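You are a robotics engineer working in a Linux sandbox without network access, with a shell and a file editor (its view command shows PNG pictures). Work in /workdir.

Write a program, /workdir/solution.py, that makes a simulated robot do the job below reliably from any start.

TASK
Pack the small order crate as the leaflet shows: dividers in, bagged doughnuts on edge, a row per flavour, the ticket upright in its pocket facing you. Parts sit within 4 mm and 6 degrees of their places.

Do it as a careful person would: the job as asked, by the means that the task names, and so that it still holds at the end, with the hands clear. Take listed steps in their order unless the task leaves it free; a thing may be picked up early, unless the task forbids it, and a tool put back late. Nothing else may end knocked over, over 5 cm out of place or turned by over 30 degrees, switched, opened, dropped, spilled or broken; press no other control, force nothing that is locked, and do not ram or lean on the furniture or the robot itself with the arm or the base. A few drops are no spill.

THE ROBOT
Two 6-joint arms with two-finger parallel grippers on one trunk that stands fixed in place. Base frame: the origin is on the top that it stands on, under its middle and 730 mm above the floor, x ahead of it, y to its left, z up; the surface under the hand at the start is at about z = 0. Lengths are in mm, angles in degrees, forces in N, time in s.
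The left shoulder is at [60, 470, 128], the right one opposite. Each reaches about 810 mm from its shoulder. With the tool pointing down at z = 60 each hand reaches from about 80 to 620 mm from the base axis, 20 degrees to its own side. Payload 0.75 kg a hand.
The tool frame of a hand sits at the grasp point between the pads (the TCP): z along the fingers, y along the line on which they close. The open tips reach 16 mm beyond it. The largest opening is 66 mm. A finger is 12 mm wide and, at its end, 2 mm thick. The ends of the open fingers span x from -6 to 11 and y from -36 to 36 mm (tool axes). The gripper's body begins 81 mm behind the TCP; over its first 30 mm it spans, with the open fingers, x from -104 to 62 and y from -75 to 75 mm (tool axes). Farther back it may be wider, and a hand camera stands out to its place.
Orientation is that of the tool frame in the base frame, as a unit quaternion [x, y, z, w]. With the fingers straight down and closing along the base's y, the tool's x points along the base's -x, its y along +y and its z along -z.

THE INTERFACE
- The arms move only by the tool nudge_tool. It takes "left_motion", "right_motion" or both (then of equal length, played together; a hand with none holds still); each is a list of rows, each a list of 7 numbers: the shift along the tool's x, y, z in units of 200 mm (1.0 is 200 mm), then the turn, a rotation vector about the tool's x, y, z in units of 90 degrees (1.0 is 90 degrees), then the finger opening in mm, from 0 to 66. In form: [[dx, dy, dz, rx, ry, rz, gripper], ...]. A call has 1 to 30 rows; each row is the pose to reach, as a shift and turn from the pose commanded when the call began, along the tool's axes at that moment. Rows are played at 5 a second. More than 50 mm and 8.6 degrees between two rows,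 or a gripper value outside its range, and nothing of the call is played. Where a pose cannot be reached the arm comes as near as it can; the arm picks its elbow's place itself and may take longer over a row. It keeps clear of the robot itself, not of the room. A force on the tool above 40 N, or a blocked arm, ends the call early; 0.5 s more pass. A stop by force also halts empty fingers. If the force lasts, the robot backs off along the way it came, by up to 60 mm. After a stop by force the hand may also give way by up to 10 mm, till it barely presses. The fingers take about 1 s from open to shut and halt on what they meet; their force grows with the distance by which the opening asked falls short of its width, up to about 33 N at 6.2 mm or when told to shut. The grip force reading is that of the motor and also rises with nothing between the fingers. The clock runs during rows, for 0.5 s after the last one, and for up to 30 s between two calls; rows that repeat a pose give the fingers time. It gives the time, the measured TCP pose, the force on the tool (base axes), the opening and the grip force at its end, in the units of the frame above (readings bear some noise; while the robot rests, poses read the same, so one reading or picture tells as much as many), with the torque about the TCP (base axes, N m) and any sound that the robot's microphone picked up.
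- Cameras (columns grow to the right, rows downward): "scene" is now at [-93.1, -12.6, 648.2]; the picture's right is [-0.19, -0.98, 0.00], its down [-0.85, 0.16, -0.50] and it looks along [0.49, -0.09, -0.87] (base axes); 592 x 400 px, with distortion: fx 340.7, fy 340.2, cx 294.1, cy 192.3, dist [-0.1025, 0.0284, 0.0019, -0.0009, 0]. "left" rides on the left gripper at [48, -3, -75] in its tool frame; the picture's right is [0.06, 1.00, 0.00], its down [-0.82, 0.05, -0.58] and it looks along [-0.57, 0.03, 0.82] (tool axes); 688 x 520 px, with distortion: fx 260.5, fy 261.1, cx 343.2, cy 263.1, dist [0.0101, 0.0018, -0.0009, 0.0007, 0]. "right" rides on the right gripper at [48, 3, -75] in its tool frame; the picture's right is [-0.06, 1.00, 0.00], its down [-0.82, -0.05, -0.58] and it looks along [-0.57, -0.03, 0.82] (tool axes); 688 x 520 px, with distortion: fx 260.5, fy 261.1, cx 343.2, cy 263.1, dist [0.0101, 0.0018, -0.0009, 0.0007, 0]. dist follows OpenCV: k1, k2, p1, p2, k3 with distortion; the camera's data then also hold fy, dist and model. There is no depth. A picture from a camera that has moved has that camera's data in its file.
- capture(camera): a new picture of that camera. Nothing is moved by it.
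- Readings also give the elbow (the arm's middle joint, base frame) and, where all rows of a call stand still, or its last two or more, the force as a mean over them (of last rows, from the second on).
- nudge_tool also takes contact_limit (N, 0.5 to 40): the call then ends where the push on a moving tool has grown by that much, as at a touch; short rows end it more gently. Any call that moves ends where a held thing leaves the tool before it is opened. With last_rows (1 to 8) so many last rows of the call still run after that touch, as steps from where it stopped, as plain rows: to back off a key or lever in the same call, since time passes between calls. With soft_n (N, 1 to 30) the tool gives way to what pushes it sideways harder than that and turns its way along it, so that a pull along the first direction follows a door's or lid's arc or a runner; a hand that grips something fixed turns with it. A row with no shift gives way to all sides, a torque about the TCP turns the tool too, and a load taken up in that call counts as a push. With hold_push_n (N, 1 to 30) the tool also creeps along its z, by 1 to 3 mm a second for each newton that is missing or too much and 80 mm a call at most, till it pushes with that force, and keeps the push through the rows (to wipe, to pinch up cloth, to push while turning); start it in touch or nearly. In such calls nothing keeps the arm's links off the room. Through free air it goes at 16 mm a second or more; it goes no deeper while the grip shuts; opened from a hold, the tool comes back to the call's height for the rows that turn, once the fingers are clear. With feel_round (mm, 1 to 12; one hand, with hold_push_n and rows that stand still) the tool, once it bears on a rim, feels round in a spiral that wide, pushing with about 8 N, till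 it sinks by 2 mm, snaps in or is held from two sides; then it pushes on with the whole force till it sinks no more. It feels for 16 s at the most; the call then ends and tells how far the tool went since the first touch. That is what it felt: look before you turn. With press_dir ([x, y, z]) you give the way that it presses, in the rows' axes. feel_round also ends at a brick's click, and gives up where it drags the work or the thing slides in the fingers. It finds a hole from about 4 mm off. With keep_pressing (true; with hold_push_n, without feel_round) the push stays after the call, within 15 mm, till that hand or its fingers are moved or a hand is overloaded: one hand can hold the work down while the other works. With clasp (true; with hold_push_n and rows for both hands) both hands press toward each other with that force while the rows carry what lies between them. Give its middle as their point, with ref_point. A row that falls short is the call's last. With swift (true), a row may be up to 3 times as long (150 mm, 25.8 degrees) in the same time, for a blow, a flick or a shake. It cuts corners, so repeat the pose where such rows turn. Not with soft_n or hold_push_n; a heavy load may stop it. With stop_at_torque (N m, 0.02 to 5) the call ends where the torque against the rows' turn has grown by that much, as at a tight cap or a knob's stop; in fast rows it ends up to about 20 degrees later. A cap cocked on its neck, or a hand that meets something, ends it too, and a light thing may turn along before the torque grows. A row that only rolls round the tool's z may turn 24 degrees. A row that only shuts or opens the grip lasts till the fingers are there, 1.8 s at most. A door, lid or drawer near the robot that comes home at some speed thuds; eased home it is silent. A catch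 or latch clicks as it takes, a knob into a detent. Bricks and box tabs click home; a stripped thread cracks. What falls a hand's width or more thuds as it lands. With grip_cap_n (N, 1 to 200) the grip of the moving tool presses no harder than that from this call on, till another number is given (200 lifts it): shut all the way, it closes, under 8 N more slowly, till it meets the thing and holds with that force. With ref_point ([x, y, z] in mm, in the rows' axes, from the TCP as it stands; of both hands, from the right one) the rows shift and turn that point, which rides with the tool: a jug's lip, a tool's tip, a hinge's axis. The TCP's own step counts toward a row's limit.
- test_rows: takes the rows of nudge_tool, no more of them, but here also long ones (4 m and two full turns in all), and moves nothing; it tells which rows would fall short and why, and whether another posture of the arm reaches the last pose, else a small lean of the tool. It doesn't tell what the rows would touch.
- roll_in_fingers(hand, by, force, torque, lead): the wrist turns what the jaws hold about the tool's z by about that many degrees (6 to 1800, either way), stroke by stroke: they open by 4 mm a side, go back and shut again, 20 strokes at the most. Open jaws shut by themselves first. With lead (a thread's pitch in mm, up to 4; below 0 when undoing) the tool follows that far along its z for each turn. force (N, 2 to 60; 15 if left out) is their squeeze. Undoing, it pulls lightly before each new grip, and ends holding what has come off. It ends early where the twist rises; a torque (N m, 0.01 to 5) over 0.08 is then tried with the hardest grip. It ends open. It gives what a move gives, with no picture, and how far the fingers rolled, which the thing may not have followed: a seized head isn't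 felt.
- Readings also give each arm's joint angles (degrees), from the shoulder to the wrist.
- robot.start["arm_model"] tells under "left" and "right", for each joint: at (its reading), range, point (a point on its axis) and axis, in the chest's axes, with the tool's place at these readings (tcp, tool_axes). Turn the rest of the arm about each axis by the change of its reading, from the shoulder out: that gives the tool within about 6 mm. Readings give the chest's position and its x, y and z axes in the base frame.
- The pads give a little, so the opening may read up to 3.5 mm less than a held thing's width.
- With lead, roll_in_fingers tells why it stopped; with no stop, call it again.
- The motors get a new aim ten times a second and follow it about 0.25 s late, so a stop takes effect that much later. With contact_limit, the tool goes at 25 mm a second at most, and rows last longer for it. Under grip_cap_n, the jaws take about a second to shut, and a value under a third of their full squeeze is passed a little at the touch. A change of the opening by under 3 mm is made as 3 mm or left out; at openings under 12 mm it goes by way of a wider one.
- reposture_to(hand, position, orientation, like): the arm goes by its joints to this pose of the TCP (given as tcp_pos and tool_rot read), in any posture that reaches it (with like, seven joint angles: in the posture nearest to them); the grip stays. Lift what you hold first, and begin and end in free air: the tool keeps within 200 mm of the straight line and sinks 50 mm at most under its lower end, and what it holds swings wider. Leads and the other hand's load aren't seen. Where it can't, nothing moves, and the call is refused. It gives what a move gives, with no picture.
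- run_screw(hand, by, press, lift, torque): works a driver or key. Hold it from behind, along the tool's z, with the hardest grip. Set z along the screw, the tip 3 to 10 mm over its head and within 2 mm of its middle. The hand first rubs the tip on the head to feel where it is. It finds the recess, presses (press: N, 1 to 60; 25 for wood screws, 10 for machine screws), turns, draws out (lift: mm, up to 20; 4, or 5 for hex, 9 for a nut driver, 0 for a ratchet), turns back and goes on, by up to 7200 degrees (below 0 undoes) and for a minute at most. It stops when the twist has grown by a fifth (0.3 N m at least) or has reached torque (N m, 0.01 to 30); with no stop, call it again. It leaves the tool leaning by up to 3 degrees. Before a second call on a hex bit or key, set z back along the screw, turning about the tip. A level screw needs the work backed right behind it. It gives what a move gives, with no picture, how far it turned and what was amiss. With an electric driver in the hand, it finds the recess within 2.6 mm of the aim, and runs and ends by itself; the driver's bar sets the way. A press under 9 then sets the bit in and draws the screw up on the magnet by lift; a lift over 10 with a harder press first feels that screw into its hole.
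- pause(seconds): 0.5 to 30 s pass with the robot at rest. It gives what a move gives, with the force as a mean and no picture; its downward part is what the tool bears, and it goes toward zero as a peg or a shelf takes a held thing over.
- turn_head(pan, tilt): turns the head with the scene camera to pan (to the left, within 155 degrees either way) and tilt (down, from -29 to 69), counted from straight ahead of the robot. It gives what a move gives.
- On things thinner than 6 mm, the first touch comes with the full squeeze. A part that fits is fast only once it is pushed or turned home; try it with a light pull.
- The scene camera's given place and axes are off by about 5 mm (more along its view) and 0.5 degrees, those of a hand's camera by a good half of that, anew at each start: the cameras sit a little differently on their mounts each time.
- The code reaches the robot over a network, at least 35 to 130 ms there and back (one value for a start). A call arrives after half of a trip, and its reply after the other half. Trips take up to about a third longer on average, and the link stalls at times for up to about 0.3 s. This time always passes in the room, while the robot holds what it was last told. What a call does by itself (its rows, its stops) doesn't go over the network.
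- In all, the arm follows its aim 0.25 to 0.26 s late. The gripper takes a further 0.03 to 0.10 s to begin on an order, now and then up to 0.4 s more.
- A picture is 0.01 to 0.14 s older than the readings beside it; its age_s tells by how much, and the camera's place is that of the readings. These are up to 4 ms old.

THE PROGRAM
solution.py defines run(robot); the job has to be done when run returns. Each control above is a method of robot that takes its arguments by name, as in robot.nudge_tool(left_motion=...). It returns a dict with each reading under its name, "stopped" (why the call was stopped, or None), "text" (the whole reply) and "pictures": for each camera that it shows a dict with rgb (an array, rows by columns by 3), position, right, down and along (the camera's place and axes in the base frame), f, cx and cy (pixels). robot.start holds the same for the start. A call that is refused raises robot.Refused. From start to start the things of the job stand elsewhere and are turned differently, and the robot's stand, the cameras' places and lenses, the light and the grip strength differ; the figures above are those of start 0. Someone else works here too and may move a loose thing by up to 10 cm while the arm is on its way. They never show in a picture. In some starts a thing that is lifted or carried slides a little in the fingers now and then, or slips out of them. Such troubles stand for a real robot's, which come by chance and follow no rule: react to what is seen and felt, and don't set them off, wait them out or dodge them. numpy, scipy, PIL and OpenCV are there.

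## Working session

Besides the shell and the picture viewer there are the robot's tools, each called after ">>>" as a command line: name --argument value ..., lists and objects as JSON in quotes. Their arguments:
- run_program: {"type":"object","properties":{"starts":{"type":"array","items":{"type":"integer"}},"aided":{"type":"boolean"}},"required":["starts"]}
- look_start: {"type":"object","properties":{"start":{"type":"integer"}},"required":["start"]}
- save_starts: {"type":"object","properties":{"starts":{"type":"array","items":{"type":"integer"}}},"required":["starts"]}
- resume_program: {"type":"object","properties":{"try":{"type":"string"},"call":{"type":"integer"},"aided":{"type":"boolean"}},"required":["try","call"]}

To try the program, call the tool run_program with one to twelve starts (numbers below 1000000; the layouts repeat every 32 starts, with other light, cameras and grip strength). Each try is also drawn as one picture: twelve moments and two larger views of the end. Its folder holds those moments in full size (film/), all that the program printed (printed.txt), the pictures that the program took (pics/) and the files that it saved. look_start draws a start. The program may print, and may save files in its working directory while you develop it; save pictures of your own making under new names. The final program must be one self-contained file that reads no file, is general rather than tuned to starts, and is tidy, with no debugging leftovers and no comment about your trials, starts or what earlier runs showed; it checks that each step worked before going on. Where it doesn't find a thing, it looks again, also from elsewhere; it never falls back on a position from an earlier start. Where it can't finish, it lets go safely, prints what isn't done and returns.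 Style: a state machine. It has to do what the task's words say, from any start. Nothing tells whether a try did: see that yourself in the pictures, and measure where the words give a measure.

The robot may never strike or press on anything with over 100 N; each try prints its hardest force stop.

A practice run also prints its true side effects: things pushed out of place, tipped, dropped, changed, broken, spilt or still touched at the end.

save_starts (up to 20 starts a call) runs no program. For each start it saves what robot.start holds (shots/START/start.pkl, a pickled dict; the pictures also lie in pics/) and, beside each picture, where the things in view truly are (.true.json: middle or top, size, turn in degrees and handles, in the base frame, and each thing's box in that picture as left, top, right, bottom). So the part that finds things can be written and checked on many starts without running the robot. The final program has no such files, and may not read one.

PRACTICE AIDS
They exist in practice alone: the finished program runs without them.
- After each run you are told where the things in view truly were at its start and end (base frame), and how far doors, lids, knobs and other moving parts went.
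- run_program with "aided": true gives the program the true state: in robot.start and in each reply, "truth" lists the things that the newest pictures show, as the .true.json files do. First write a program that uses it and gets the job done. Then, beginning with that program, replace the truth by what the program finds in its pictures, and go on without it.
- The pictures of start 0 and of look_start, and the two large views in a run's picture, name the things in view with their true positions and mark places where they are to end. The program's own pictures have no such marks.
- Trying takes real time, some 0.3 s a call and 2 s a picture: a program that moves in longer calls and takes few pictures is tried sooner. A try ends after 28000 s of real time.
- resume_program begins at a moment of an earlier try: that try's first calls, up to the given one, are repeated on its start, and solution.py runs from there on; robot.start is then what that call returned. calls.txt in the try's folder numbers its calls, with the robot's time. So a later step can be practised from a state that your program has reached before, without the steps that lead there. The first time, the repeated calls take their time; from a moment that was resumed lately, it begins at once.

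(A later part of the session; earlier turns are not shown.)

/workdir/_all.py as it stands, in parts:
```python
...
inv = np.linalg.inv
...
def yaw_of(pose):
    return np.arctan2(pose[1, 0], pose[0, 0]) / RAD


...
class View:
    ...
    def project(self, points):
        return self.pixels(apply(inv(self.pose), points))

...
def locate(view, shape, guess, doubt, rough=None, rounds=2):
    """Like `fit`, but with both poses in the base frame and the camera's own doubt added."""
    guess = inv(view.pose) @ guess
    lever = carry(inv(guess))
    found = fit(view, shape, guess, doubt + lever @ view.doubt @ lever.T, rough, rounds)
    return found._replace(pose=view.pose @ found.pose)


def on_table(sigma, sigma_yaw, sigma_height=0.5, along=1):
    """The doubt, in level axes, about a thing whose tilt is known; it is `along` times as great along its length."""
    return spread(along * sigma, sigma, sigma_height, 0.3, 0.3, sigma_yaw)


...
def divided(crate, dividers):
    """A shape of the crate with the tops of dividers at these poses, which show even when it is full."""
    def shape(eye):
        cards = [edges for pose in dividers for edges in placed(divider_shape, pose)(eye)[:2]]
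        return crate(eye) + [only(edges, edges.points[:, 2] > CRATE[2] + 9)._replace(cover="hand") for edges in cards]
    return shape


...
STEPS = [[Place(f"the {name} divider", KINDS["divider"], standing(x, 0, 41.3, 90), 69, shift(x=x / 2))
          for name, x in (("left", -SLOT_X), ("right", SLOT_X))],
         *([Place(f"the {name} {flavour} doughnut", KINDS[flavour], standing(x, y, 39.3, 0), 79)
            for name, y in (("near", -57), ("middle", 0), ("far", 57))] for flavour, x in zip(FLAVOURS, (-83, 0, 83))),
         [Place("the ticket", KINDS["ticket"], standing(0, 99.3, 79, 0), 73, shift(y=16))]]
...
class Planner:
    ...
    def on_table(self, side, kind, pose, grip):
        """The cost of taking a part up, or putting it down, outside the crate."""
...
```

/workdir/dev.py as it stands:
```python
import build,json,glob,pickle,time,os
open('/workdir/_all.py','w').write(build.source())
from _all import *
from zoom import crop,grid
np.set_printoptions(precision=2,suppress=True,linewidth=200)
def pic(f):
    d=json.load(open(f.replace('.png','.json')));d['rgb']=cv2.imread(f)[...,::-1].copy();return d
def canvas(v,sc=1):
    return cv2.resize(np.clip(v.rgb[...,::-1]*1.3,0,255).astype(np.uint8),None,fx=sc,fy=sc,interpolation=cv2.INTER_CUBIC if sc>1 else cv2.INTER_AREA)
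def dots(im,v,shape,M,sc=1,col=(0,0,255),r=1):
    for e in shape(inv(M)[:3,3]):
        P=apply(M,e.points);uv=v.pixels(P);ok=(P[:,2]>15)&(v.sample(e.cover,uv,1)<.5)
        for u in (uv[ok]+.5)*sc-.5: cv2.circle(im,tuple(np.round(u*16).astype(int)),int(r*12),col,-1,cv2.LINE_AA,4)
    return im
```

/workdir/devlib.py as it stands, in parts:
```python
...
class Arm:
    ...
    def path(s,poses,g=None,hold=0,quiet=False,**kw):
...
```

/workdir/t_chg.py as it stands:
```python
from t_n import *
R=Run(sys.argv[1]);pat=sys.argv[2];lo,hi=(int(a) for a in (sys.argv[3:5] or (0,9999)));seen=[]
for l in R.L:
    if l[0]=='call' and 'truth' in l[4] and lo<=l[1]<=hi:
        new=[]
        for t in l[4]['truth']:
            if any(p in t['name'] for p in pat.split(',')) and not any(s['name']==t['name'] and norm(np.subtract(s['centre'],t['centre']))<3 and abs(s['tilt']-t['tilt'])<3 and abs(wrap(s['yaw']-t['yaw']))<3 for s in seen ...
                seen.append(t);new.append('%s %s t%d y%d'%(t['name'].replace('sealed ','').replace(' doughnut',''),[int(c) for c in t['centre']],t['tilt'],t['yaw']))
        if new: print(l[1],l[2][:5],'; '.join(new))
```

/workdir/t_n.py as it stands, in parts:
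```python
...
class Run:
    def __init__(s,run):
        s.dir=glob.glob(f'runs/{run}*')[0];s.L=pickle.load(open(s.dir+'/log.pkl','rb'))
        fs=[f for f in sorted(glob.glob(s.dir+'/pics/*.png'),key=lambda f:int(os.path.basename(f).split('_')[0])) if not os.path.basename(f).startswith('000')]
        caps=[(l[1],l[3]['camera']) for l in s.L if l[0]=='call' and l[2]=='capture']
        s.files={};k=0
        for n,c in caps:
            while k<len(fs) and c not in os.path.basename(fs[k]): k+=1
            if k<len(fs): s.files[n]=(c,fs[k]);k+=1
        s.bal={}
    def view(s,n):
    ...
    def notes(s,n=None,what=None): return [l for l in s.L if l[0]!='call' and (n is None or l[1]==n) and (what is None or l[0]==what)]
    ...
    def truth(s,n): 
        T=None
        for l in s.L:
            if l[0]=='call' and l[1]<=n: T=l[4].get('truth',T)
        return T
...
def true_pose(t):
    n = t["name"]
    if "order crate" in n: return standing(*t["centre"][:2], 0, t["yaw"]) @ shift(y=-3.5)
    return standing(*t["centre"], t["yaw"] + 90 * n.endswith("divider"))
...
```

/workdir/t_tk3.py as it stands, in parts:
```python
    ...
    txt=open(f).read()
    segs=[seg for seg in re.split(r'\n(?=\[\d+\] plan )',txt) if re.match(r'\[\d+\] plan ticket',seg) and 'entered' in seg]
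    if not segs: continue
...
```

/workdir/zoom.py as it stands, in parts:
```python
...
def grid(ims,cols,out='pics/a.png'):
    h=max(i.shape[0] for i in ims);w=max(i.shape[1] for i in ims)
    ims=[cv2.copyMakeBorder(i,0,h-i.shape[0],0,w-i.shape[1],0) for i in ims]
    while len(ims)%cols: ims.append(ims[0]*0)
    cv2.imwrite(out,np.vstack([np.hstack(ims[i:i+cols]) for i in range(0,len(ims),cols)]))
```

>>> run_program --starts '[260,282,285,291,297,300]' --aided true

```text
start 260: the program ran to its end; ended at 1317 s after 634 calls; force stops 0; side effects: none; picture: runs/056_start260/film.png
truly, at the start (base frame, mm): small order crate middle [369.0, -141.0, 37.0], turned 174.0 degrees; sealed strawberry doughnut middle [108.0, -65.0, 36.0], turned 22.0 degrees; sealed strawberry doughnut middle [499.0, 102.0, 36.0], turned -117.0 degrees; sealed strawberry doughnut middle [354.0, -331.0, 40.0], turned -79.0 degrees; sealed chocolate doughnut middle [156.0, 40.0, 36.0], turned 176.0 degrees; sealed chocolate doughnut middle [160.0, -174.0, 36.0], turned 63.0 degrees; sealed chocolate doughnut middle [133.0, -313.0, 36.0], turned 98.0 degrees; sealed pineapple doughnut middle [358.0, 265.0, 36.0], turned 71.0 degrees; sealed pineapple doughnut middle [298.0, -342.0, 40.0], turned -79.0 degrees; sealed pineapple doughnut middle [370.0, -414.0, 40.0], turned -79.0 degrees; crate divider middle [243.0, -545.0, 46.0], turned -64.0 degrees; crate divider middle [260.0, -581.0, 46.0], turned -64.0 degrees; order ticket middle [275.0, 260.0, 39.0], turned -98.0 degrees; pump barrel middle [448.0, 480.0, 38.0], turned -90.0 degrees; piston middle [448.0, 400.0, 62.0], turned -90.0 degrees; barrel cap middle [363.0, 480.0, 8.0], turned -90.0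 degrees
truly, at the end (base frame, mm): small order crate middle [293.0, -137.0, 37.0], turned -87.0 degrees; sealed strawberry doughnut middle [285.0, -55.0, 40.0], turned -87.0 degrees; sealed strawberry doughnut middle [227.0, -58.0, 40.0], turned -87.0 degrees; sealed strawberry doughnut middle [343.0, -51.0, 40.0], turned 93.0 degrees; sealed chocolate doughnut middle [232.0, -141.0, 40.0], turned 93.0 degrees; sealed chocolate doughnut middle [290.0, -138.0, 40.0], turned -87.0 degrees; sealed chocolate doughnut middle [346.0, -134.0, 40.0], turned -86.0 degrees; sealed pineapple doughnut middle [351.0, -217.0, 40.0], turned -87.0 degrees; sealed pineapple doughnut middle [237.0, -225.0, 40.0], turned 92.0 degrees; sealed pineapple doughnut middle [293.0, -221.0, 40.0], turned 93.0 degrees; crate divider middle [286.0, -179.0, 74.0], turned -87.0 degrees; crate divider middle [287.0, -96.0, 42.0], turned -87.0 degrees; order ticket middle [388.0, -131.0, 79.0], turned -88.0 degrees; pump barrel middle [448.0, 480.0, 38.0], turned -90.0 degrees; piston middle [448.0, 400.0, 62.0], turned -90.0 degrees; sealed blueberry doughnut middle [426.0, -403.0, 40.0], turned -79.0 degrees
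[244] TROUBLE grasp: the right arm was stopped (stopped: stopped in row 6 (right hand): the held thing left the to
[339] TROUBLE align: the right arm was stopped (stopped: stopped in row 15 (right hand): the held thing left the t
The crate is packed.
0.8/0 33.2/23 1.6/0 1.0/0 1.2/0 1.2/0 1.2/0 0.8/1 2.1/1 1.4/0 0.7/0 1.2/1
cpu 207

start 282: the program ran to its end; ended at 822 s after 418 calls; force stops 0; side effects: none; picture: runs/056_start282/film.png
truly, at the start (base frame, mm): small order crate middle [335.0, -72.0, 37.0], turned -88.0 degrees; sealed strawberry doughnut middle [134.0, -71.0, 36.0], turned 97.0 degrees; sealed strawberry doughnut middle [482.0, 189.0, 36.0], turned -7.0 degrees; sealed strawberry doughnut middle [455.0, -262.0, 36.0], turned -78.0 degrees; sealed chocolate doughnut middle [118.0, 145.0, 36.0], turned 171.0 degrees; sealed chocolate doughnut middle [385.0, 135.0, 40.0], turned -90.0 degrees; sealed chocolate doughnut middle [168.0, -312.0, 36.0], turned 154.0 degrees; sealed pineapple doughnut middle [413.0, 407.0, 36.0], turned -124.0 degrees; sealed pineapple doughnut middle [157.0, -186.0, 36.0], turned 69.0 degrees; sealed pineapple doughnut middle [411.0, -572.0, 36.0], turned -155.0 degrees; crate divider middle [360.0, -455.0, 46.0], turned -86.0 degrees; crate divider middle [363.0, -495.0, 46.0], turned -86.0 degrees; order ticket middle [210.0, 354.0, 39.0], turned -87.0 degrees; piston middle [448.0, 500.0, 62.0], turned -90.0 degrees; return spring middle [378.0, 500.0, 15.0], turned -90.0 degrees; plunger knob middle [316.0, 500.0, 15.0], turned -90.0 degrees
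truly, at the end (base frame, mm): small order crate middle [337.0, -69.0, 37.0], turned -88.0 degrees; sealed strawberry doughnut middle [388.0, 15.0, 40.0], turned 92.0 degrees; sealed strawberry doughnut middle [331.0, 14.0, 40.0], turned -88.0 degrees; sealed strawberry doughnut middle [274.0, 12.0, 40.0], turned 92.0 degrees; sealed chocolate doughnut middle [277.0, -72.0, 40.0], turned -88.0 degrees; sealed chocolate doughnut middle [334.0, -70.0, 40.0], turned -88.0 degrees; sealed chocolate doughnut middle [392.0, -68.0, 40.0], turned 92.0 degrees; sealed pineapple doughnut middle [336.0, -152.0, 40.0], turned 91.0 degrees; sealed pineapple doughnut middle [279.0, -155.0, 40.0], turned -89.0 degrees; sealed pineapple doughnut middle [393.0, -150.0, 40.0], turned 90.0 degrees; crate divider middle [332.0, -28.0, 42.0], turned -88.0 degrees; crate divider middle [335.0, -111.0, 42.0], turned 92.0 degrees; order ticket middle [431.0, -67.0, 79.0], turned -88.0 degrees; piston middle [448.0, 500.0, 62.0], turned -90.0 degrees; sealed blueberry doughnut middle [403.0, -360.0, 40.0], turned -85.0 degrees; divider holder middle [361.0, -475.0, 13.0], turned -85.0 degrees
The crate is packed.
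0.8/0 0.8/0 0.8/0 0.8/0 1.2/0 1.2/0 1.2/0 1.9/0 1.2/1 0.8/1 0.8/2 2.2/0
cpu 103

start 285: the program ran to its end; ended at 937 s after 475 calls; force stops 0; side effects: none; picture: runs/056_start285/film.png
truly, at the start (base frame, mm): small order crate middle [332.0, -70.0, 37.0], turned -90.0 degrees; sealed strawberry doughnut middle [426.0, 145.0, 36.0], turned 122.0 degrees; sealed strawberry doughnut middle [129.0, 338.0, 36.0], turned -157.0 degrees; sealed strawberry doughnut middle [143.0, -259.0, 36.0], turned -30.0 degrees; sealed chocolate doughnut middle [132.0, 15.0, 36.0], turned 30.0 degrees; sealed chocolate doughnut middle [325.0, 138.0, 40.0], turned -83.0 degrees; sealed chocolate doughnut middle [115.0, -69.0, 36.0], turned 16.0 degrees; sealed pineapple doughnut middle [440.0, 348.0, 36.0], turned -138.0 degrees; sealed pineapple doughnut middle [335.0, -282.0, 40.0], turned -93.0 degrees; sealed pineapple doughnut middle [235.0, -270.0, 36.0], turned 110.0 degrees; crate divider middle [359.0, -489.0, 46.0], turned -60.0 degrees; crate divider middle [379.0, -524.0, 46.0], turned -60.0 degrees; order ticket middle [292.0, 346.0, 39.0], turned -96.0 degrees; sealed blueberry doughnut middle [269.0, 131.0, 40.0], turned -83.0 degrees; ribbed steel tray middle [263.0, 172.0, 8.0], turned -83.0 degrees; leaflet middle [611.0, -85.0, 133.0], turned -90.0 degrees
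truly, at the end (base frame, mm): small order crate middle [335.0, -80.0, 37.0], turned -93.0 degrees; sealed strawberry doughnut middle [334.0, 3.0, 40.0], turned -93.0 degrees; sealed strawberry doughnut middle [393.0, -1.0, 40.0], turned 87.0 degrees; sealed strawberry doughnut middle [280.0, 6.0, 40.0], turned -93.0 degrees; sealed chocolate doughnut middle [389.0, -83.0, 40.0], turned -93.0 degrees; sealed chocolate doughnut middle [274.0, -78.0, 40.0], turned 88.0 degrees; sealed chocolate doughnut middle [332.0, -79.0, 40.0], turned -93.0 degrees; sealed pineapple doughnut middle [270.0, -160.0, 40.0], turned 85.0 degrees; sealed pineapple doughnut middle [385.0, -165.0, 40.0], turned 87.0 degrees; sealed pineapple doughnut middle [328.0, -162.0, 40.0], turned -93.0 degrees; crate divider middle [330.0, -121.0, 42.0], turned -93.0 degrees; crate divider middle [334.0, -38.0, 42.0], turned -93.0 degrees; order ticket middle [430.0, -85.0, 79.0], turned -93.0 degrees; piston middle [448.0, 500.0, 62.0], turned -90.0 degrees; sealed blueberry doughnut middle [444.0, -372.0, 40.0], turned -93.0 degrees; pump barrel middle [448.0, 580.0, 38.0], turned -90.0 degrees
[79] TROUBLE insert: the divider has left the fingers
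The crate is packed.
0.9/0 1.0/0 1.3/0 2.0/0 1.3/0 1.5/1 1.2/0 0.9/0 0.8/2 1.3/0 1.3/0 0.7/0
cpu 116

start 291: the program ran to its end; ended at 1042 s after 526 calls; force stops 0; side effects: none; picture: runs/056_start291/film.png
truly, at the start (base frame, mm): small order crate middle [212.0, -173.0, 37.0], turned 178.0 degrees; sealed strawberry doughnut middle [117.0, 122.0, 36.0], turned 103.0 degrees; sealed strawberry doughnut middle [196.0, 241.0, 36.0], turned -63.0 degrees; sealed strawberry doughnut middle [462.0, -361.0, 36.0], turned -45.0 degrees; sealed chocolate doughnut middle [271.0, 119.0, 40.0], turned -90.0 degrees; sealed chocolate doughnut middle [504.0, 133.0, 36.0], turned -103.0 degrees; sealed chocolate doughnut middle [142.0, -345.0, 36.0], turned -17.0 degrees; sealed pineapple doughnut middle [129.0, 15.0, 36.0], turned -54.0 degrees; sealed pineapple doughnut middle [419.0, -232.0, 36.0], turned 125.0 degrees; sealed pineapple doughnut middle [328.0, -459.0, 40.0], turned -90.0 degrees; crate divider middle [265.0, -593.0, 46.0], turned -120.0 degrees; crate divider middle [245.0, -628.0, 46.0], turned -120.0 degrees; order ticket middle [327.0, 226.0, 39.0], turned -109.0 degrees; pump barrel middle [448.0, 480.0, 38.0], turned -90.0 degrees; sealed blueberry doughnut middle [385.0, -459.0, 40.0], turned -90.0 degrees; piston middle [448.0, 400.0, 62.0], turned -90.0 degrees
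truly, at the end (base frame, mm): small order crate middle [261.0, -170.0, 37.0], turned -90.0 degrees; sealed strawberry doughnut middle [314.0, -90.0, 40.0], turned 90.0 degrees; sealed strawberry doughnut middle [201.0, -87.0, 40.0], turned -91.0 degrees; sealed strawberry doughnut middle [259.0, -87.0, 40.0], turned 90.0 degrees; sealed chocolate doughnut middle [314.0, -168.0, 40.0], turned 90.0 degrees; sealed chocolate doughnut middle [200.0, -167.0, 40.0], turned -89.0 degrees; sealed chocolate doughnut middle [258.0, -169.0, 40.0], turned -89.0 degrees; sealed pineapple doughnut middle [257.0, -254.0, 40.0], turned 90.0 degrees; sealed pineapple doughnut middle [314.0, -253.0, 40.0], turned -90.0 degrees; sealed pineapple doughnut middle [202.0, -252.0, 40.0], turned 90.0 degrees; crate divider middle [258.0, -128.0, 42.0], turned 90.0 degrees; crate divider middle [258.0, -211.0, 42.0], turned 90.0 degrees; order ticket middle [356.0, -171.0, 79.0], turned -90.0 degrees; sealed blueberry doughnut middle [385.0, -459.0, 40.0], turned -90.0 degrees; ribbed steel tray middle [328.0, -417.0, 8.0], turned -90.0 degrees; nozzle nut middle [243.0, 405.0, 8.0], turned -90.0 degrees
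[92] TROUBLE grasp: the right arm was stopped (stopped: stopped in row 6 (right hand): the held thing left the to
The crate is packed.
1.0/0 1.0/0 0.9/1 1.7/0 3.1/0 3.1/1 1.3/1 2.2/0 1.9/0 1.3/0 0.9/0 1.3/0
cpu 153

start 297: the program ran to its end; ended at 1375 s after 646 calls; force stops 0; side effects: none; picture: runs/056_start297/film.png
truly, at the start (base frame, mm): small order crate middle [237.0, -128.0, 37.0], turned 162.0 degrees; sealed strawberry doughnut middle [383.0, 338.0, 36.0], turned -26.0 degrees; sealed strawberry doughnut middle [514.0, 158.0, 36.0], turned 62.0 degrees; sealed strawberry doughnut middle [450.0, -199.0, 36.0], turned 123.0 degrees; sealed chocolate doughnut middle [147.0, 74.0, 36.0], turned 126.0 degrees; sealed chocolate doughnut middle [455.0, -85.0, 36.0], turned -50.0 degrees; sealed chocolate doughnut middle [157.0, -355.0, 36.0], turned 140.0 degrees; sealed pineapple doughnut middle [183.0, 342.0, 36.0], turned -147.0 degrees; sealed pineapple doughnut middle [463.0, -294.0, 36.0], turned 39.0 degrees; sealed pineapple doughnut middle [373.0, -631.0, 36.0], turned -132.0 degrees; crate divider middle [367.0, -505.0, 46.0], turned -78.0 degrees; crate divider middle [375.0, -544.0, 46.0], turned -78.0 degrees; order ticket middle [292.0, 281.0, 39.0], turned -87.0 degrees; pump barrel middle [448.0, 530.0, 38.0], turned -90.0 degrees; piston middle [448.0, 450.0, 62.0], turned -90.0 degrees; barrel cap middle [363.0, 530.0, 8.0], turned -90.0 degrees
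truly, at the end (base frame, mm): small order crate middle [190.0, -132.0, 37.0], turned -90.0 degrees; sealed strawberry doughnut middle [129.0, -48.0, 40.0], turned -90.0 degrees; sealed strawberry doughnut middle [184.0, -48.0, 40.0], turned -91.0 degrees; sealed strawberry doughnut middle [243.0, -47.0, 40.0], turned 90.0 degrees; sealed chocolate doughnut middle [187.0, -131.0, 40.0], turned 90.0 degrees; sealed chocolate doughnut middle [244.0, -132.0, 40.0], turned 90.0 degrees; sealed chocolate doughnut middle [130.0, -132.0, 40.0], turned -89.0 degrees; sealed pineapple doughnut middle [243.0, -214.0, 40.0], turned 91.0 degrees; sealed pineapple doughnut middle [129.0, -213.0, 40.0], turned 90.0 degrees; sealed pineapple doughnut middle [188.0, -214.0, 40.0], turned 89.0 degrees; crate divider middle [186.0, -174.0, 42.0], turned -90.0 degrees; crate divider middle [186.0, -90.0, 42.0], turned -90.0 degrees; order ticket middle [285.0, -132.0, 79.0], turned -90.0 degrees; sealed blueberry doughnut middle [385.0, -409.0, 40.0], turned -90.0 degrees; return spring middle [378.0, 450.0, 15.0], turned -90.0 degrees; divider holder middle [371.0, -525.0, 13.0], turned -78.0 degrees
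[260] TROUBLE grasp: the right arm was stopped (stopped: stopped in row 8 (right hand): the held thing left the to
[321] TROUBLE grasp: the right arm was stopped (stopped: stopped in row 9 (right hand): the held thing left the to
[357] TROUBLE grasp: the fingers landed on the chocolate
[526] TROUBLE align: the right arm was stopped (stopped: stopped in row 15 (right hand): the held thing left the t
The crate is packed.
1.0/0 1.0/0 1.3/0 2.8/1 2.2/0 0.9/1 1.3/0 0.9/0 2.2/0 1.9/1 1.3/1 0.8/0
cpu 228

start 300: the program ran to its end; ended at 787 s after 396 calls; force stops 0; side effects: none; picture: runs/056_start300/film.png
truly, at the start (base frame, mm): small order crate middle [301.0, -22.0, 37.0], turned -86.0 degrees; sealed strawberry doughnut middle [488.0, 402.0, 36.0], turned -144.0 degrees; sealed strawberry doughnut middle [39.0, 241.0, 36.0], turned -72.0 degrees; sealed strawberry doughnut middle [397.0, -208.0, 36.0], turned 99.0 degrees; sealed chocolate doughnut middle [-8.0, 95.0, 36.0], turned 8.0 degrees; sealed chocolate doughnut middle [335.0, 185.0, 40.0], turned -90.0 degrees; sealed chocolate doughnut middle [221.0, -309.0, 40.0], turned -90.0 degrees; sealed pineapple doughnut middle [451.0, 276.0, 36.0], turned -125.0 degrees; sealed pineapple doughnut middle [110.0, -30.0, 36.0], turned 118.0 degrees; sealed pineapple doughnut middle [112.0, -218.0, 36.0], turned -71.0 degrees; crate divider middle [322.0, -435.0, 46.0], turned -58.0 degrees; crate divider middle [343.0, -469.0, 46.0], turned -58.0 degrees; order ticket middle [247.0, 392.0, 39.0], turned -107.0 degrees; sealed blueberry doughnut middle [335.0, -309.0, 40.0], turned -90.0 degrees; sealed blueberry doughnut middle [278.0, 185.0, 40.0], turned -90.0 degrees; ribbed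 steel tray middle [278.0, -267.0, 8.0], turned -90.0 degrees
truly, at the end (base frame, mm): small order crate middle [300.0, -22.0, 37.0], turned -86.0 degrees; sealed strawberry doughnut middle [348.0, 65.0, 40.0], turned 94.0 degrees; sealed strawberry doughnut middle [292.0, 61.0, 40.0], turned 94.0 degrees; sealed strawberry doughnut middle [233.0, 58.0, 40.0], turned 94.0 degrees; sealed chocolate doughnut middle [355.0, -17.0, 40.0], turned 95.0 degrees; sealed chocolate doughnut middle [240.0, -25.0, 40.0], turned 94.0 degrees; sealed chocolate doughnut middle [297.0, -22.0, 40.0], turned 94.0 degrees; sealed pineapple doughnut middle [243.0, -108.0, 40.0], turned 94.0 degrees; sealed pineapple doughnut middle [359.0, -103.0, 40.0], turned -86.0 degrees; sealed pineapple doughnut middle [301.0, -105.0, 40.0], turned 94.0 degrees; crate divider middle [293.0, 19.0, 42.0], turned -86.0 degrees; crate divider middle [299.0, -64.0, 42.0], turned -86.0 degrees; order ticket middle [395.0, -16.0, 79.0], turned -86.0 degrees; piston middle [398.0, 550.0, 62.0], turned -90.0 degrees; divider holder middle [333.0, -452.0, 13.0], turned -57.0 degrees; return spring middle [328.0, 550.0, 15.0], turned -90.0 degrees
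The crate is packed.
0.9/0 0.9/0 1.8/0 1.5/0 0.9/0 1.5/0 0.9/0 2.2/1 2.7/0 1.5/0 2.1/0 0.9/0
cpu 102
```

```bash
cd /workdir && export OMP_NUM_THREADS=1 OPENBLAS_NUM_THREADS=1; awk '/plan divider/{n++} n>=2' runs/056_start260/notes.txt | grep -v "^   " | head -24 | sed 's/reply nudge_tool.*/STOP/' | cut -c1-150; grep "right divider\|misfit" runs/056_start260/notes.txt | grep -B1 "check the right" | cut -c1-120; python t_chg.py 056_start260 "crate divider,order crate" 60 130 | cut -c1-150; grep -h "shown\|SWUNG" runs/056*/notes.txt | cut -c1-150
```

```text
[85] plan divider [ 246.  -541.9] right lean 0 True grasp rest 1 cost 0.0 the right divider true-err [ 4.1  1.5  0.  -0.2] tilt 0
[88] part 0.68 score 0.68 [ 3.9 -4.   0.   0.   0.   0.4] true-err [ 8.  -2.6  0.   0.2] tilt 0
[91] part 0.75 score 0.75 [ 0.3 -0.5  0.   0.   0.  -0.1] true-err [ 8.2 -3.1  0.   0.1] tilt 0
[96] grasp 2.9
[97] held 0.49 [-0.1 -0.1  0.1] slid +11.5 [ 1.4 -0.4  0.3] true-err [ 4.3 -2.4 -0.   0.6] tilt 0
[102] crate right 0.80 [-0.5 -1.2 -0.3 -0.  -0.   0.3]
[102] held 0.64 [ 1.3 -1.7 -0.4] slid +12.7 [ 1.3 -1.7 -0.4] true-err [-0.3  0.2 -0.6 -0.2] tilt 1
[103] slant 0
[105] hover [-0.3  0.6  0.  -0.2  0.2 -0.1]
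[108] held 0.70 [ -6.2 -11.8  11. ] slid +23.9 [ -6.2 -11.8  11. ] true-err [ 5.   0.2  7.5 -0.2] tilt 11
[108] feet [ -4.5 -36.7]
[108] entered True [-1.1  0.8 44.5  0.9 10.  -0.1] w 2.9
  STOP
  STOP
  STOP
[113] seated False [ 0.5 -1.  43.1  1.7  4.9 -0.1] w 2.9
[116] held 0.66 [ -4.9 -10.    9.1] slid +20.5 [ -4.9 -10.    9.1] true-err [ 1.3 -1.2  2.4 -0.1] tilt 17
[116] feet [ -8.6 -53.2]
[120] crate right 0.51 [ 0.7 -0.6  0.3  0.  -0.   0. ]
[120] crate right 0.81 [ 0.7 -6.9  0.3 -0.  -0.   0.1]
[120] check the right divider 0.68 score 0.68 [ 0.1 -0.3 -0.2] true-err [  7.1  -0.7 -32.5   0. ] tilt 23
[120] plan strawberry [111.3 -64. ] right lean 0 True grasp rest 1 cost 0.0 the middle strawberry doughnut true-err [ 3.5 -0.3  0.   1.1] tilt 0
[122] part 0.53 score 0.50 [ 0.1 -0.7  0.   0.   0.  -1.1] true-err [ 3.6 -1.   0.  -0.1] tilt 0
[125] part 0.49 score 0.45 [ 0.4  0.1  0.   0.   0.  -0.3] true-err [ 4.  -0.9  0.  -0.4] tilt 0
[85] plan divider [ 246.  -541.9] right lean 0 True grasp rest 1 cost 0.0 the right divider true-err [ 4.1  1.5  0.  -0.
[120] check the right divider 0.68 score 0.68 [ 0.1 -0.3 -0.2] true-err [  7.1  -0.7 -32.5   0. ] tilt 23
--
[265] misfit [-4.3 -3.2  0.  -0.2 -0.   1.3]
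[265] check the right divider 0.70 score 0.70 [-3.9 -3.1  1.3] true-err [  6.    0.3 -32.8   0. ] tilt 24
--
[298] misfit [-4.4 -2.9  0.  -0.  -0.   1.2]
[298] check the right divider 0.84 score 0.84 [-4.  -2.7  1.2] true-err [  6.    1.3 -32.9  -0. ] tilt 24
--
[360] misfit [-4.2 -3.   0.  -0.1  0.   1.3]
[360] check the right divider 0.81 score 0.81 [-3.8 -2.9  1.3] true-err [  5.9   1.1 -32.8   0. ] tilt 24
--
[633] misfit [-4.1 -0.3 -0.   0.1  0.   0.2]
[633] check the right divider 0.82 score 0.82 [-3.7 -0.2  0.1] true-err [  5.7   0.1 -32.9   0. ] tilt 23
60 nudge small order crate [298, -142, 37] t0 y-90; crate divider [243, -545, 46] t0 y-64; crate divider [261, -582, 46] t0 y-64
62 nudge crate divider [261, -582, 82] t0 y-64
63 nudge crate divider [245, -589, 154] t26 y-64
64 nudge crate divider [378, -222, 168] t25 y-84
65 nudge crate divider [279, -79, 154] t25 y-90
68 nudge crate divider [298, -102, 116] t4 y-90
69 nudge crate divider [295, -101, 102] t4 y-90
72 nudge crate divider [295, -101, 84] t4 y-90
74 nudge small order crate [295, -142, 37] t0 y-89; crate divider [290, -101, 43] t1 y-89
98 nudge crate divider [244, -546, 81] t1 y-64
99 nudge crate divider [244, -546, 182] t1 y-64
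100 nudge crate divider [318, -240, 184] t1 y-87
101 nudge crate divider [293, -202, 182] t1 y-89
104 nudge crate divider [296, -188, 127] t4 y-89
105 nudge crate divider [289, -182, 112] t5 y-89
106 nudge crate divider [290, -182, 95] t8 y-89
107 nudge crate divider [290, -182, 90] t11 y-89
109 nudge small order crate [288, -141, 37] t0 y-89; crate divider [285, -182, 84] t17 y-89; crate divider [284, -99, 42] t0 y-89
115 nudge crate divider [284, -184, 82] t17 y-89
117 nudge crate divider [278, -183, 74] t23 y-89
SWUNG ticket -9 6
[599] shown 0.89 [ 0.2 -8.3  9.1] was true-err [2.4 0.8 7.7 0.3] tilt 9 now true-err [ 2.7 -1.8 -0.5  0.3] tilt 9
[614] shown 0.85 [ 0.5 -2.3  0.3] was true-err [ 2.7  0.   0.  -0.8] tilt 1 now true-err [ 3.1 -1.3 -2.3 -0.8] tilt 1
SWUNG ticket 9 7
[372] shown 0.90 [ 4.8 -3.7 -9.8] was true-err [-7.1  0.5  7.4  0.1] tilt 9 now true-err [-2.2 -1.9  3.6  0.1] tilt 9
[385] shown 0.81 [-3.  -0.1  1.5] was true-err [ 3.5  0.5 -0.6  0.1] tilt 3 now true-err [ 0.4 -0.4 -0.8  0.1] tilt 3
[398] shown 0.82 [-2.7  0.1  2.6] was true-err [ 3.6  0.4 -0.9 -0.8] tilt 5 now true-err [ 0.9 -0.  -0.8 -0.8] tilt 5
SWUNG ticket -9 8
[386] shown 0.74 [-4.4 -5.5  9.9] was true-err [ 4.1 -0.4  7.9 -0.2] tilt 9 now true-err [-0.4 -2.5  2.4 -0.1] tilt 9
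[403] shown 0.69 [ 2.6 -3.2 -7.9] was true-err [ 0.4  1.7  4.8 -1.2] tilt 2 now true-err [ 2.9 -1.   1.6 -1.2] tilt 2
[418] shown 0.78 [-10.9  -5.6  20.3] was true-err [ 9.8 -0.2  6.  -1. ] tilt 19 now true-err [-1.2 -2.1  0.3 -1. ] tilt 19
[457] shown 0.64 [-3.   0.   1.4] was true-err [-1.   0.8 -2.4  0.3] tilt 1 now true-err [-3.9  0.5 -2.3  0.4] tilt 1
SWUNG ticket 18 4
[418] shown 0.69 [  8.5  -1.9 -19.3] was true-err [-6.2  0.3  0.2 -0.1] tilt 18 now true-err [ 2.3 -2.2 -1.7 -0. ] tilt 18
[435] shown 0.69 [-0.7 -4.3  2.3] was true-err [ 5.8 -1.9 -1.   0.1] tilt 4 now true-err [ 5.9 -3.2 -5.4  0.1] tilt 4
[448] shown 0.76 [ 0.1 -3.8  2. ] was true-err [ 5.8  0.2 -2.2 -0.1] tilt 4 now true-err [ 6.5 -1.  -5.9 -0. ] tilt 4
[465] shown 0.74 [ 0.2 -3.7  1.7] was true-err [ 6.8 -0.7 -1.4 -0.1] tilt 3 now true-err [ 7.6 -1.9 -5.1 -0.1] tilt 3
[508] shown 0.89 [-0.6 -8.9  0.8] was true-err [ 1.8 -0.2  3.1  0.3] tilt 2 now true-err [ 1.3 -2.8 -5.8  0.3] tilt 2
SWUNG ticket -1 0
[625] shown 0.74 [ 3.8 -1.  -0.5] was true-err [-1.  -0.7 -0.1 -0.7] tilt 1 now true-err [ 2.7 -1.1 -1.1 -0.7] tilt 1
SWUNG ticket -18 4
[373] shown 0.87 [-6.7 -4.3 18.8] was true-err [ 6.6 -1.   4.5 -0.1] tilt 18 now true-err [-0.1 -2.2  0.2 -0. ] tilt 18
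```

```bash
cd /workdir && for s in 260 282 285 291; do echo == $s; awk '/SWUNG/{f=1} f' runs/056_start$s/notes.txt | grep  "shown\|held\|entered\|hover\|feet\|slant\|check the ticket" | sed 's/ was true-err.*now/ now/; s/ w [0-9.]*$//; s/true-err/E/' | head -$([ $s = 291 ] && echo 22 || echo 12) | cut -c1-110; done
```

```text
== 260
[599] shown 0.89 [ 0.2 -8.3  9.1] now E [ 2.7 -1.8 -0.5  0.3] tilt 9
[601] held 0.17 [-0. -0.  0.] slid +9.5 [-0.4 -0.7  1.1] E [ 2.1 -0.9 -0.2 -0.6] tilt 1
[602] slant 0
[606] hover [ 0.7  0.2  2.   0.2 -0.2 -0. ]
[609] entered False [ 4.   1.8 24.5  0.3 -1.9  0.4]
[614] shown 0.85 [ 0.5 -2.3  0.3] now E [ 3.1 -1.3 -2.3 -0.8] tilt 1
[616] held 0.18 [-0. -0.  0.] slid +10.4 [-0.  -1.1  1.2] E [ 3.1 -0.9 -0.3 -0.2] tilt 1
[617] slant 0
[619] hover [ 0.7  0.1  1.   0.2 -0.2  0.2]
[621] held 0.76 [ 7.5 -1.   2.3] slid +15.6 [ 7.5 -1.   2.3] E [ 1.7  0.3 -0.5 -0.2] tilt 1
[621] feet [-10.2 -12.5]
[621] entered True [ 8.5 -0.5 13.6  0.1  1.8 -0.2]
== 282
[372] shown 0.90 [ 4.8 -3.7 -9.8] now E [-2.2 -1.9  3.6  0.1] tilt 9
[374] held 0.97 [-0.  -4.1  2.4] slid +21.9 [-0.  -4.1  2.4] E [ 0.6 -0.3  3.7 -0.2] tilt 9
[375] slant -4
[377] hover [-0.3  0.4 -0.9 -0.4  0.   0.2]
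[380] entered False [ 4.   2.3 24.5  1.  -1.9  0.1]
[385] shown 0.81 [-3.  -0.1  1.5] now E [ 0.4 -0.4 -0.8  0.1] tilt 3
[387] held 0.97 [-2.2 -0.7  2.3] slid +22.1 [-2.2 -0.7  2.3] E [ 4.1 -0.5 -0.  -0.2] tilt 8
[388] slant -4
[390] hover [ 0.4  0.1 -1.   0.1  0.1 -0.1]
[393] entered False [ 5.1  2.3 22.5  1.  -1.8  0.1]
[398] shown 0.82 [-2.7  0.1  2.6] now E [ 0.9 -0.  -0.8 -0.8] tilt 5
[400] held 0.91 [-2.5 -1.1  2.7] slid +20.6 [-2.5 -1.1  2.7] E [ 4.2 -0.3 -0.9 -0.4] tilt 6
== 285
[386] shown 0.74 [-4.4 -5.5  9.9] now E [-0.4 -2.5  2.4 -0.1] tilt 9
[388] held 0.88 [-1.3 -5.5  6.2] slid +19.5 [-1.3 -5.5  6.2] E [ 0.4 -0.7  7.9 -0.5] tilt 2
[389] slant 0
[395] hover [ 0.1 -0.1 -0.4 -0.1  0.  -0.1]
[398] entered False [ 2.2  2.5 22.7  0.4 -1.7  0.5]
[403] shown 0.69 [ 2.6 -3.2 -7.9] now E [ 2.9 -1.   1.6 -1.2] tilt 2
[405] held 0.21 [ 0. -0.  0.] slid +0.0 [ 0.2 -0.2  0.1] E [ 5.5  0.2  5.2 -0.4] tilt 9
[406] slant 0
[410] hover [ 0.5 -0.2 -2.5  0.   0.   0.3]
[413] entered False [ 8.7 -1.7 20.7  0.4 -2.1 -0.2]
[418] shown 0.78 [-10.9  -5.6  20.3] now E [-1.2 -2.1  0.3 -1. ] tilt 19
[420] held 0.73 [-0.8 -2.6  3.2] slid +8.3 [-0.8 -2.6  3.2] E [-0.9 -0.5 -0.4 -0.2] tilt 1
== 291
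[418] shown 0.69 [  8.5  -1.9 -19.3] now E [ 2.3 -2.2 -1.7 -0. ] tilt 18
[420] held 0.91 [-2.1  1.1  1.2] slid +10.8 [-2.1  1.1  1.2] E [ 4.1 -1.4 -0.8  1.2] tilt 18
[421] slant -12
[427] hover [-0.5 -0.2  1.4  0.1 -0.2 -0.2]
[430] entered False [ 4.5  1.5 22.   0.6 -1.8  0.2]
[435] shown 0.69 [-0.7 -4.3  2.3] now E [ 5.9 -3.2 -5.4  0.1] tilt 4
[437] held 0.94 [-2.2 -1.2  2.8] slid +22.6 [-2.2 -1.2  2.8] E [ 3.8 -1.2  0.1  1.1] tilt 14
[438] slant -12
[440] hover [-1.1  0.7 -0.2 -0.4  0.1 -0. ]
[443] entered False [ 3.   2.7 20.2  0.7 -1.3  0.3]
[448] shown 0.76 [ 0.1 -3.8  2. ] now E [ 6.5 -1.  -5.9 -0. ] tilt 4
[450] held 0.15 [-0. -0.  0.] slid +21.7 [-1.1 -0.7  1.4] E [ 2.7  0.1 -1.1  1.4] tilt 15
[451] slant -12
[457] hover [ 0.6 -1.3 -1.7  0.1  0.1  0.1]
[460] entered False [ 3.2 -1.  18.6  0.4 -1.5  0.3]
[465] shown 0.74 [ 0.2 -3.7  1.7] now E [ 7.6 -1.9 -5.1 -0.1] tilt 3
[467] held 0.90 [-2.1 -1.5  2.9] slid +23.1 [-2.1 -1.5  2.9] E [ 4.  -1.2 -0.7  0.2] tilt 13
[468] slant -8
[472] hover [-0.8  0.2 -2.3 -0.1  0.4  0. ]
[474] held 0.95 [-0.3 -0.2  0.1] slid +0.3 [-0.3 -0.1  0.4] E [ 3.3 -1.1 -3.3  0.3] tilt 2
[474] feet [-7.5 -7. ]
[474] entered True [ 1.7 -0.1 17.8  0.3 -0.4  0.3]
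```

```bash
cd /workdir && export OMP_NUM_THREADS=1 OPENBLAS_NUM_THREADS=1; cat > t_tk4.py <<'E'
from t_n import *
import re
for d in sorted(sum((glob.glob(f'runs/{a}*') for a in sys.argv[1:]),[])):
    if not os.path.exists(d+'/log.pkl'): continue
    R=Run(d[5:]);N=open(d+'/notes.txt').read()
    if 'plan ticket' not in N: continue
    N=N[N.index('plan ticket'):]
    for m in re.finditer(r'\[(\d+)\] hover (\[.*?\])(?:.|\n)*?\[(\d+)\] entered (\w+)',N):
        out=[]
        for n in (int(m[1]),int(m[1])+1,int(m[3])):
            T=R.truth(n);c=[t for t in T if 'order crate' in t['name']];k=[t for t in T if t['name']=='order ticket']
            if not c or not k: continue
            P=inv(true_pose(c[0]))@true_pose(k[0]);out.append('%5.1f %5.1f %5.1f t%2.0f y%4.1f'%(*P[:3,3],k[0]['tilt'],yaw_of(P)))
        print(d[5:],m[1],' | '.join(out),m[4])
E
python t_tk4.py 056
```

```text
056_start260 606  -1.6  99.6 114.0 t 0 y 0.0 |   0.4 100.5 104.0 t 1 y 1.0 |   1.4 100.5 104.0 t 1 y 1.0 False
056_start260 619  -1.6 100.6 113.0 t 1 y 1.0 |  -0.7  98.6  94.0 t 1 y 0.0 |  -0.7  98.6  94.0 t 1 y 0.0 True
056_start282 377  -5.3  99.6 113.0 t 6 y 1.0 |  -4.3 101.6 108.0 t 6 y 1.0 |  -4.3 101.6 106.0 t 4 y 1.0 False
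056_start282 390  -5.3 100.6 113.0 t 4 y-0.0 |  -3.3 101.6 105.0 t 2 y 1.0 |  -2.3 101.6 105.0 t 1 y 1.0 False
056_start282 403  -1.3  98.5 113.0 t 2 y-0.0 |  -0.3  98.5  94.0 t 2 y-0.0 |  -0.3  98.5  94.0 t 2 y-0.0 True
056_start285 395   1.0  99.5 108.0 t 5 y 0.0 |   0.3  99.5 100.0 t 6 y 1.0 |   1.3  99.5 100.0 t 7 y 1.0 False
056_start285 410  -3.7  99.5 103.0 t 9 y 0.0 |  -1.7  98.5  96.0 t15 y 1.0 |  -0.6  97.5  94.0 t17 y 1.0 False
056_start285 425   1.3  98.5 113.0 t 2 y 1.0 |   1.3  99.5 101.0 t 5 y 0.0 |   2.3  99.6  98.0 t10 y 0.0 True
056_start285 462   1.0  98.7 111.0 t 1 y-0.0 |   0.0  98.6  93.0 t 0 y-0.0 |   0.0  98.6  93.0 t 0 y-0.0 True
056_start291 427 -16.0 100.5 119.0 t11 y 0.0 | -13.0 102.5 109.0 t 9 y 0.0 | -12.0 102.5 108.0 t 8 y 0.0 False
056_start291 440 -16.0 102.5 118.0 t 9 y 0.0 | -13.0 102.5 109.0 t 9 y 0.0 | -12.0 102.5 108.0 t 8 y 0.0 False
056_start291 457 -15.0  97.5 117.0 t 6 y 0.0 | -13.0  98.5 106.0 t 5 y 0.0 | -12.0  98.5 106.0 t 5 y 0.0 False
056_start291 472 -11.0 100.5 116.0 t 2 y-1.0 |  -8.0 100.5 105.0 t 2 y 0.0 |  -8.0 100.5 105.0 t 2 y 0.0 True
056_start291 513   0.0  98.5 113.0 t 1 y-1.0 |   1.0  98.5  94.0 t 1 y 0.0 |   1.0  98.5  94.0 t 1 y 0.0 True
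056_start297 630   0.0  99.5 110.0 t 1 y 0.0 |   0.0  98.5  92.0 t 1 y 0.0 |   0.0  98.5  92.0 t 1 y 0.0 True
056_start300 380  -0.3  99.8 112.0 t 1 y-0.0 |  -0.3  99.8  91.0 t 1 y-0.0 |  -0.3  99.8  91.0 t 1 y-0.0 True
```

```bash
cd /workdir && export OMP_NUM_THREADS=1 OPENBLAS_NUM_THREADS=1; python t_tk4.py 049 050 051 053 054 055 | awk '!seen[$1]++' | cut -c1-75,100-110
```

```text
049_start128 427   0.0  98.5 113.0 t 0 y 0.0 |   1.0  98.5 101.0 t 2 y 0.0 y-1.0 False
049_start131 413   2.0  99.5 112.0 t 1 y-1.0 |   1.3  99.5 102.0 t 0 y 0.0 y 0.0 True
049_start133 664  -1.0  97.5 111.0 t 0 y 0.0 |  -2.0  98.5  91.0 t 1 y 1.0 y 1.0 True
049_start136 431  -1.9  97.0 111.0 t 0 y 1.0 |  -0.9  96.9 102.0 t 2 y-0.0 y 1.0 False
049_start139 367  -0.3  98.5 111.0 t 0 y-0.0 |  -0.3  98.5  95.0 t 0 y-0.0 y-0.0 False
049_start140 441   0.3  98.5 111.0 t 0 y 0.0 |   0.3  98.5 101.0 t 1 y 0.0 y 0.0 True
049_start143 505  -1.0  96.5 109.0 t 0 y 0.0 |   0.0  97.5  98.0 t 1 y 0.0 y 1.0 False
049_start146 579  -1.0  99.5 111.0 t 1 y-1.0 |  -1.0  98.5  91.0 t 1 y 0.0 y 0.0 True
049_start148 496   1.0  98.5 105.0 t 1 y 0.0 |   1.0  98.5  85.0 t 1 y 0.0 y 0.0 True
049_start151 499   1.0  98.5 110.0 t 0 y 0.0 |   0.0  98.5  90.0 t 1 y 0.0 y-3.0 False
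049_start153 434  -1.6  97.5 112.0 t 0 y 0.0 |   0.0  97.5  92.0 t 0 y 0.0 y 0.0 True
049_start157 418   0.0  97.5 111.0 t 1 y 0.0 |   0.0  97.5  89.0 t 0 y 0.0 y 0.0 True
050_start168 1002   2.0  97.8 111.0 t 0 y-1.0 |   2.0  97.8 102.0 t 1 y-1.0 y-0.0 Fals
050_start185 679   0.4  96.5 113.0 t 0 y 0.0 |   0.4  96.5 102.0 t 1 y 0.0 y 1.0 False
051_start193 427   1.0  98.5 110.0 t 0 y 0.0 |   1.0  98.5 101.0 t 0 y 0.0 y 0.0 True
051_start194 381   0.0  97.5 110.0 t 0 y 0.0 |   0.0  98.5  95.0 t 0 y 0.0 y 0.0 True
051_start198 451   1.4  97.5 114.0 t 1 y 0.0 |   0.3  98.5  93.0 t 0 y 0.0 y 0.0 True
051_start199 444  -0.1  97.6 112.0 t 3 y 1.0 |  -1.7  98.6  99.0 t 4 y 1.0 y 1.0 True
051_start202 384   1.0  98.5 110.0 t 0 y 0.0 |   0.0  98.5  91.0 t 0 y 0.0 y 0.0 True
051_start213 390   1.3  97.5 111.0 t 0 y 0.0 |   0.3  97.5  91.0 t 0 y 0.0 y 0.0 True
051_start214 388  -0.8  97.9 109.0 t 0 y-0.0 |   0.3  98.8  91.0 t 0 y-0.0 y-0.0 True
051_start219 401   1.7  98.5 110.0 t 0 y-0.0 |   0.6  97.5  92.0 t 0 y-1.0 y-1.0 True
051_start220 699   2.7  98.5 110.0 t 0 y-0.0 |  -0.3  98.5  99.0 t 8 y-1.0 y-1.0 True
053_start196 529   1.0  99.1 111.0 t 0 y-1.0 |   1.0  99.1  95.0 t 1 y-1.0 y-1.0 False
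053_start205 418  -0.3 100.5 112.0 t 0 y-0.0 |   0.7  98.5  90.0 t 1 y-0.0 y-0.0 True
053_start216 389   2.0  99.5 113.0 t 0 y 0.0 |   1.0  98.5  89.0 t 0 y 0.0 y 0.0 True
053_start225 390   1.0  99.5 109.0 t 0 y 0.0 |   1.0  98.5  96.0 t 0 y 0.0 y 0.0 True
053_start228 468   1.0  98.5 112.0 t 1 y 0.0 |   0.0  98.5  94.0 t 1 y 0.0 y 0.0 True
053_start240 478   0.3  98.5 112.0 t 0 y 0.0 |   0.3  97.5  92.0 t 0 y 0.0 y 0.0 True
053_start241 792  -1.3  98.5 110.0 t 1 y-0.0 |  -0.3  98.5  95.0 t 0 y-0.0 y-0.0 True
053_start243 637  -1.0  99.5 110.0 t 1 y 0.0 |   0.0  99.5  94.0 t 1 y 0.0 y 0.0 True
053_start250 439   0.3  98.5 109.0 t 1 y-1.0 |  -1.3  98.5  90.0 t 2 y-0.0 y-0.0 True
053_start255 383  -1.0  99.5 110.0 t 0 y 0.0 |  -1.0 100.5 104.0 t 1 y 1.0 y 0.0 False
054_start122 122  -1.3 100.5 112.0 t 6 y-0.0 |  -0.3 101.5 108.0 t 8 y 1.0 y 1.0 False
054_start143 109  -1.0  99.5 107.0 t 7 y 0.0 |  -2.0  98.5  88.0 t 7 y 0.0 y 0.0 True
054_start185 112  -1.6  97.5 110.0 t 4 y 1.0 |  -1.6  97.5  92.0 t 4 y 1.0 y 1.0 True
054_start196 140   0.5  82.7  47.0 t 8 y-3.0 |   4.8  86.2  89.0 t 1 y-2.0 y-2.0 True
054_start220 120  -1.3  99.5 104.0 t 1 y-1.0 |   1.3  98.5  86.0 t 1 y-1.0 y-1.0 False
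054_start233 142  -1.0  99.5 108.0 t 7 y 0.0 |  -2.7  98.5  93.0 t 7 y 1.0 y 1.0 True
055_start122 147 -427.0 -102.7  54.0 t10 y 1.0 | -425.9 -101.7  44.0 t 8 y t 0 y 1.0 F
055_start185 159 -412.1   7.3  67.0 t 3 y 4.0 | -412.1   6.3  41.0 t 3 y 5.4 y 0.0 Tru
055_start196 165 -399.1 -69.7  62.0 t 2 y-1.0 | -397.2 -68.4  55.0 t 1 y 0.2 y-2.0 Fal
055_start220 145 -416.0 -50.2  61.0 t 3 y-1.0 | -420.0 -49.2  55.0 t 0 y-1.0 y 0.0 Tru
```

```bash
cd /workdir && export OMP_NUM_THREADS=1 OPENBLAS_NUM_THREADS=1; cat > t_shown.py <<'E'
from t_n import *
ims=[]
for d in sorted(glob.glob(f'runs/{sys.argv[1]}*')):
    R=Run(d[5:])
    for k,l in enumerate(R.notes(what='shown')):
        v=R.view(l[1]);T=R.truth(l[1]);C=true_pose([t for t in T if 'order crate' in t['name']][0]);tk=[t for t in T if t['name']=='order ticket'][0]
        D=[p.pose for p in STEPS[0]]
        f=locate(v,divided(crate_shape,D),C,on_table(1.5,.6),divided(crate_outline,D),3)
        F=l[5][0];P=np.array(tk['centre'])
        print(d[-3:],l[1],'abs',(F[:3,3]-P)@C[:3,:3],'rel',(C@inv(f.pose)@F)[:3,3]@C[:3,:3]-P@C[:3,:3],'%.2f'%f.share)
        if k==0:
            w=60;c=v.project(F[:3,3]).astype(int);im=canvas(v,3);dots(im,v,ticket_shape,inv(v.pose)@F,3,(0,0,255));ims.append(np.pad(im,((3*w,3*w),(3*w,3*w),(0,0)))[3*c[1]:3*c[1]+6*w,3*c[0]:3*c[0]+6*w].copy())
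grid(ims,3)
E
python t_shown.py 056
```

```text
260 599 abs [ 0.14  3.45 -0.54] rel [-0.08  2.18 -1.32] 0.43
260 614 abs [ 0.68  5.07 -2.27] rel [ 0.57  4.14 -2.92] 0.42
282 372 abs [-0.86 -8.35  3.64] rel [-0.82 -5.3   4.68] 0.49
282 385 abs [-0.2  -6.76 -0.75] rel [ 0.63 -3.1   0.1 ] 0.49
282 398 abs [ 0.32 -6.58 -0.76] rel [ 1.27 -3.    0.39] 0.48
285 386 abs [-1.76 -6.57  2.36] rel [ 1.19 -2.9   2.43] 0.51
285 403 abs [ 0.69 -6.33  1.61] rel [ 2.58 -2.06  1.71] 0.49
285 418 abs [-2.14 -6.55  0.34] rel [ 0.19 -2.65  0.36] 0.52
285 457 abs [-4.39 -4.59 -2.34] rel [-1.69 -0.19 -2.13] 0.50
291 418 abs [ 1.57  3.34 -1.69] rel [ 0.91  2.39 -1.16] 0.52
291 435 abs [ 2.5   2.02 -5.36] rel [ 3.56  1.47 -4.81] 0.54
291 448 abs [ 2.34  3.04 -5.95] rel [ 2.56  3.47 -5.22] 0.55
291 465 abs [ 3.28  2.28 -5.06] rel [ 4.67  2.48 -3.88] 0.55
291 508 abs [-0.36  1.28 -5.85] rel [ 0.78  2.03 -5.65] 0.57
297 625 abs [ 1.98 -0.07 -1.06] rel [ 0.59 -0.43 -1.56] 0.56
300 373 abs [-0.84 -1.53  0.18] rel [ 0.89 -1.79 -0.07] 0.56
```

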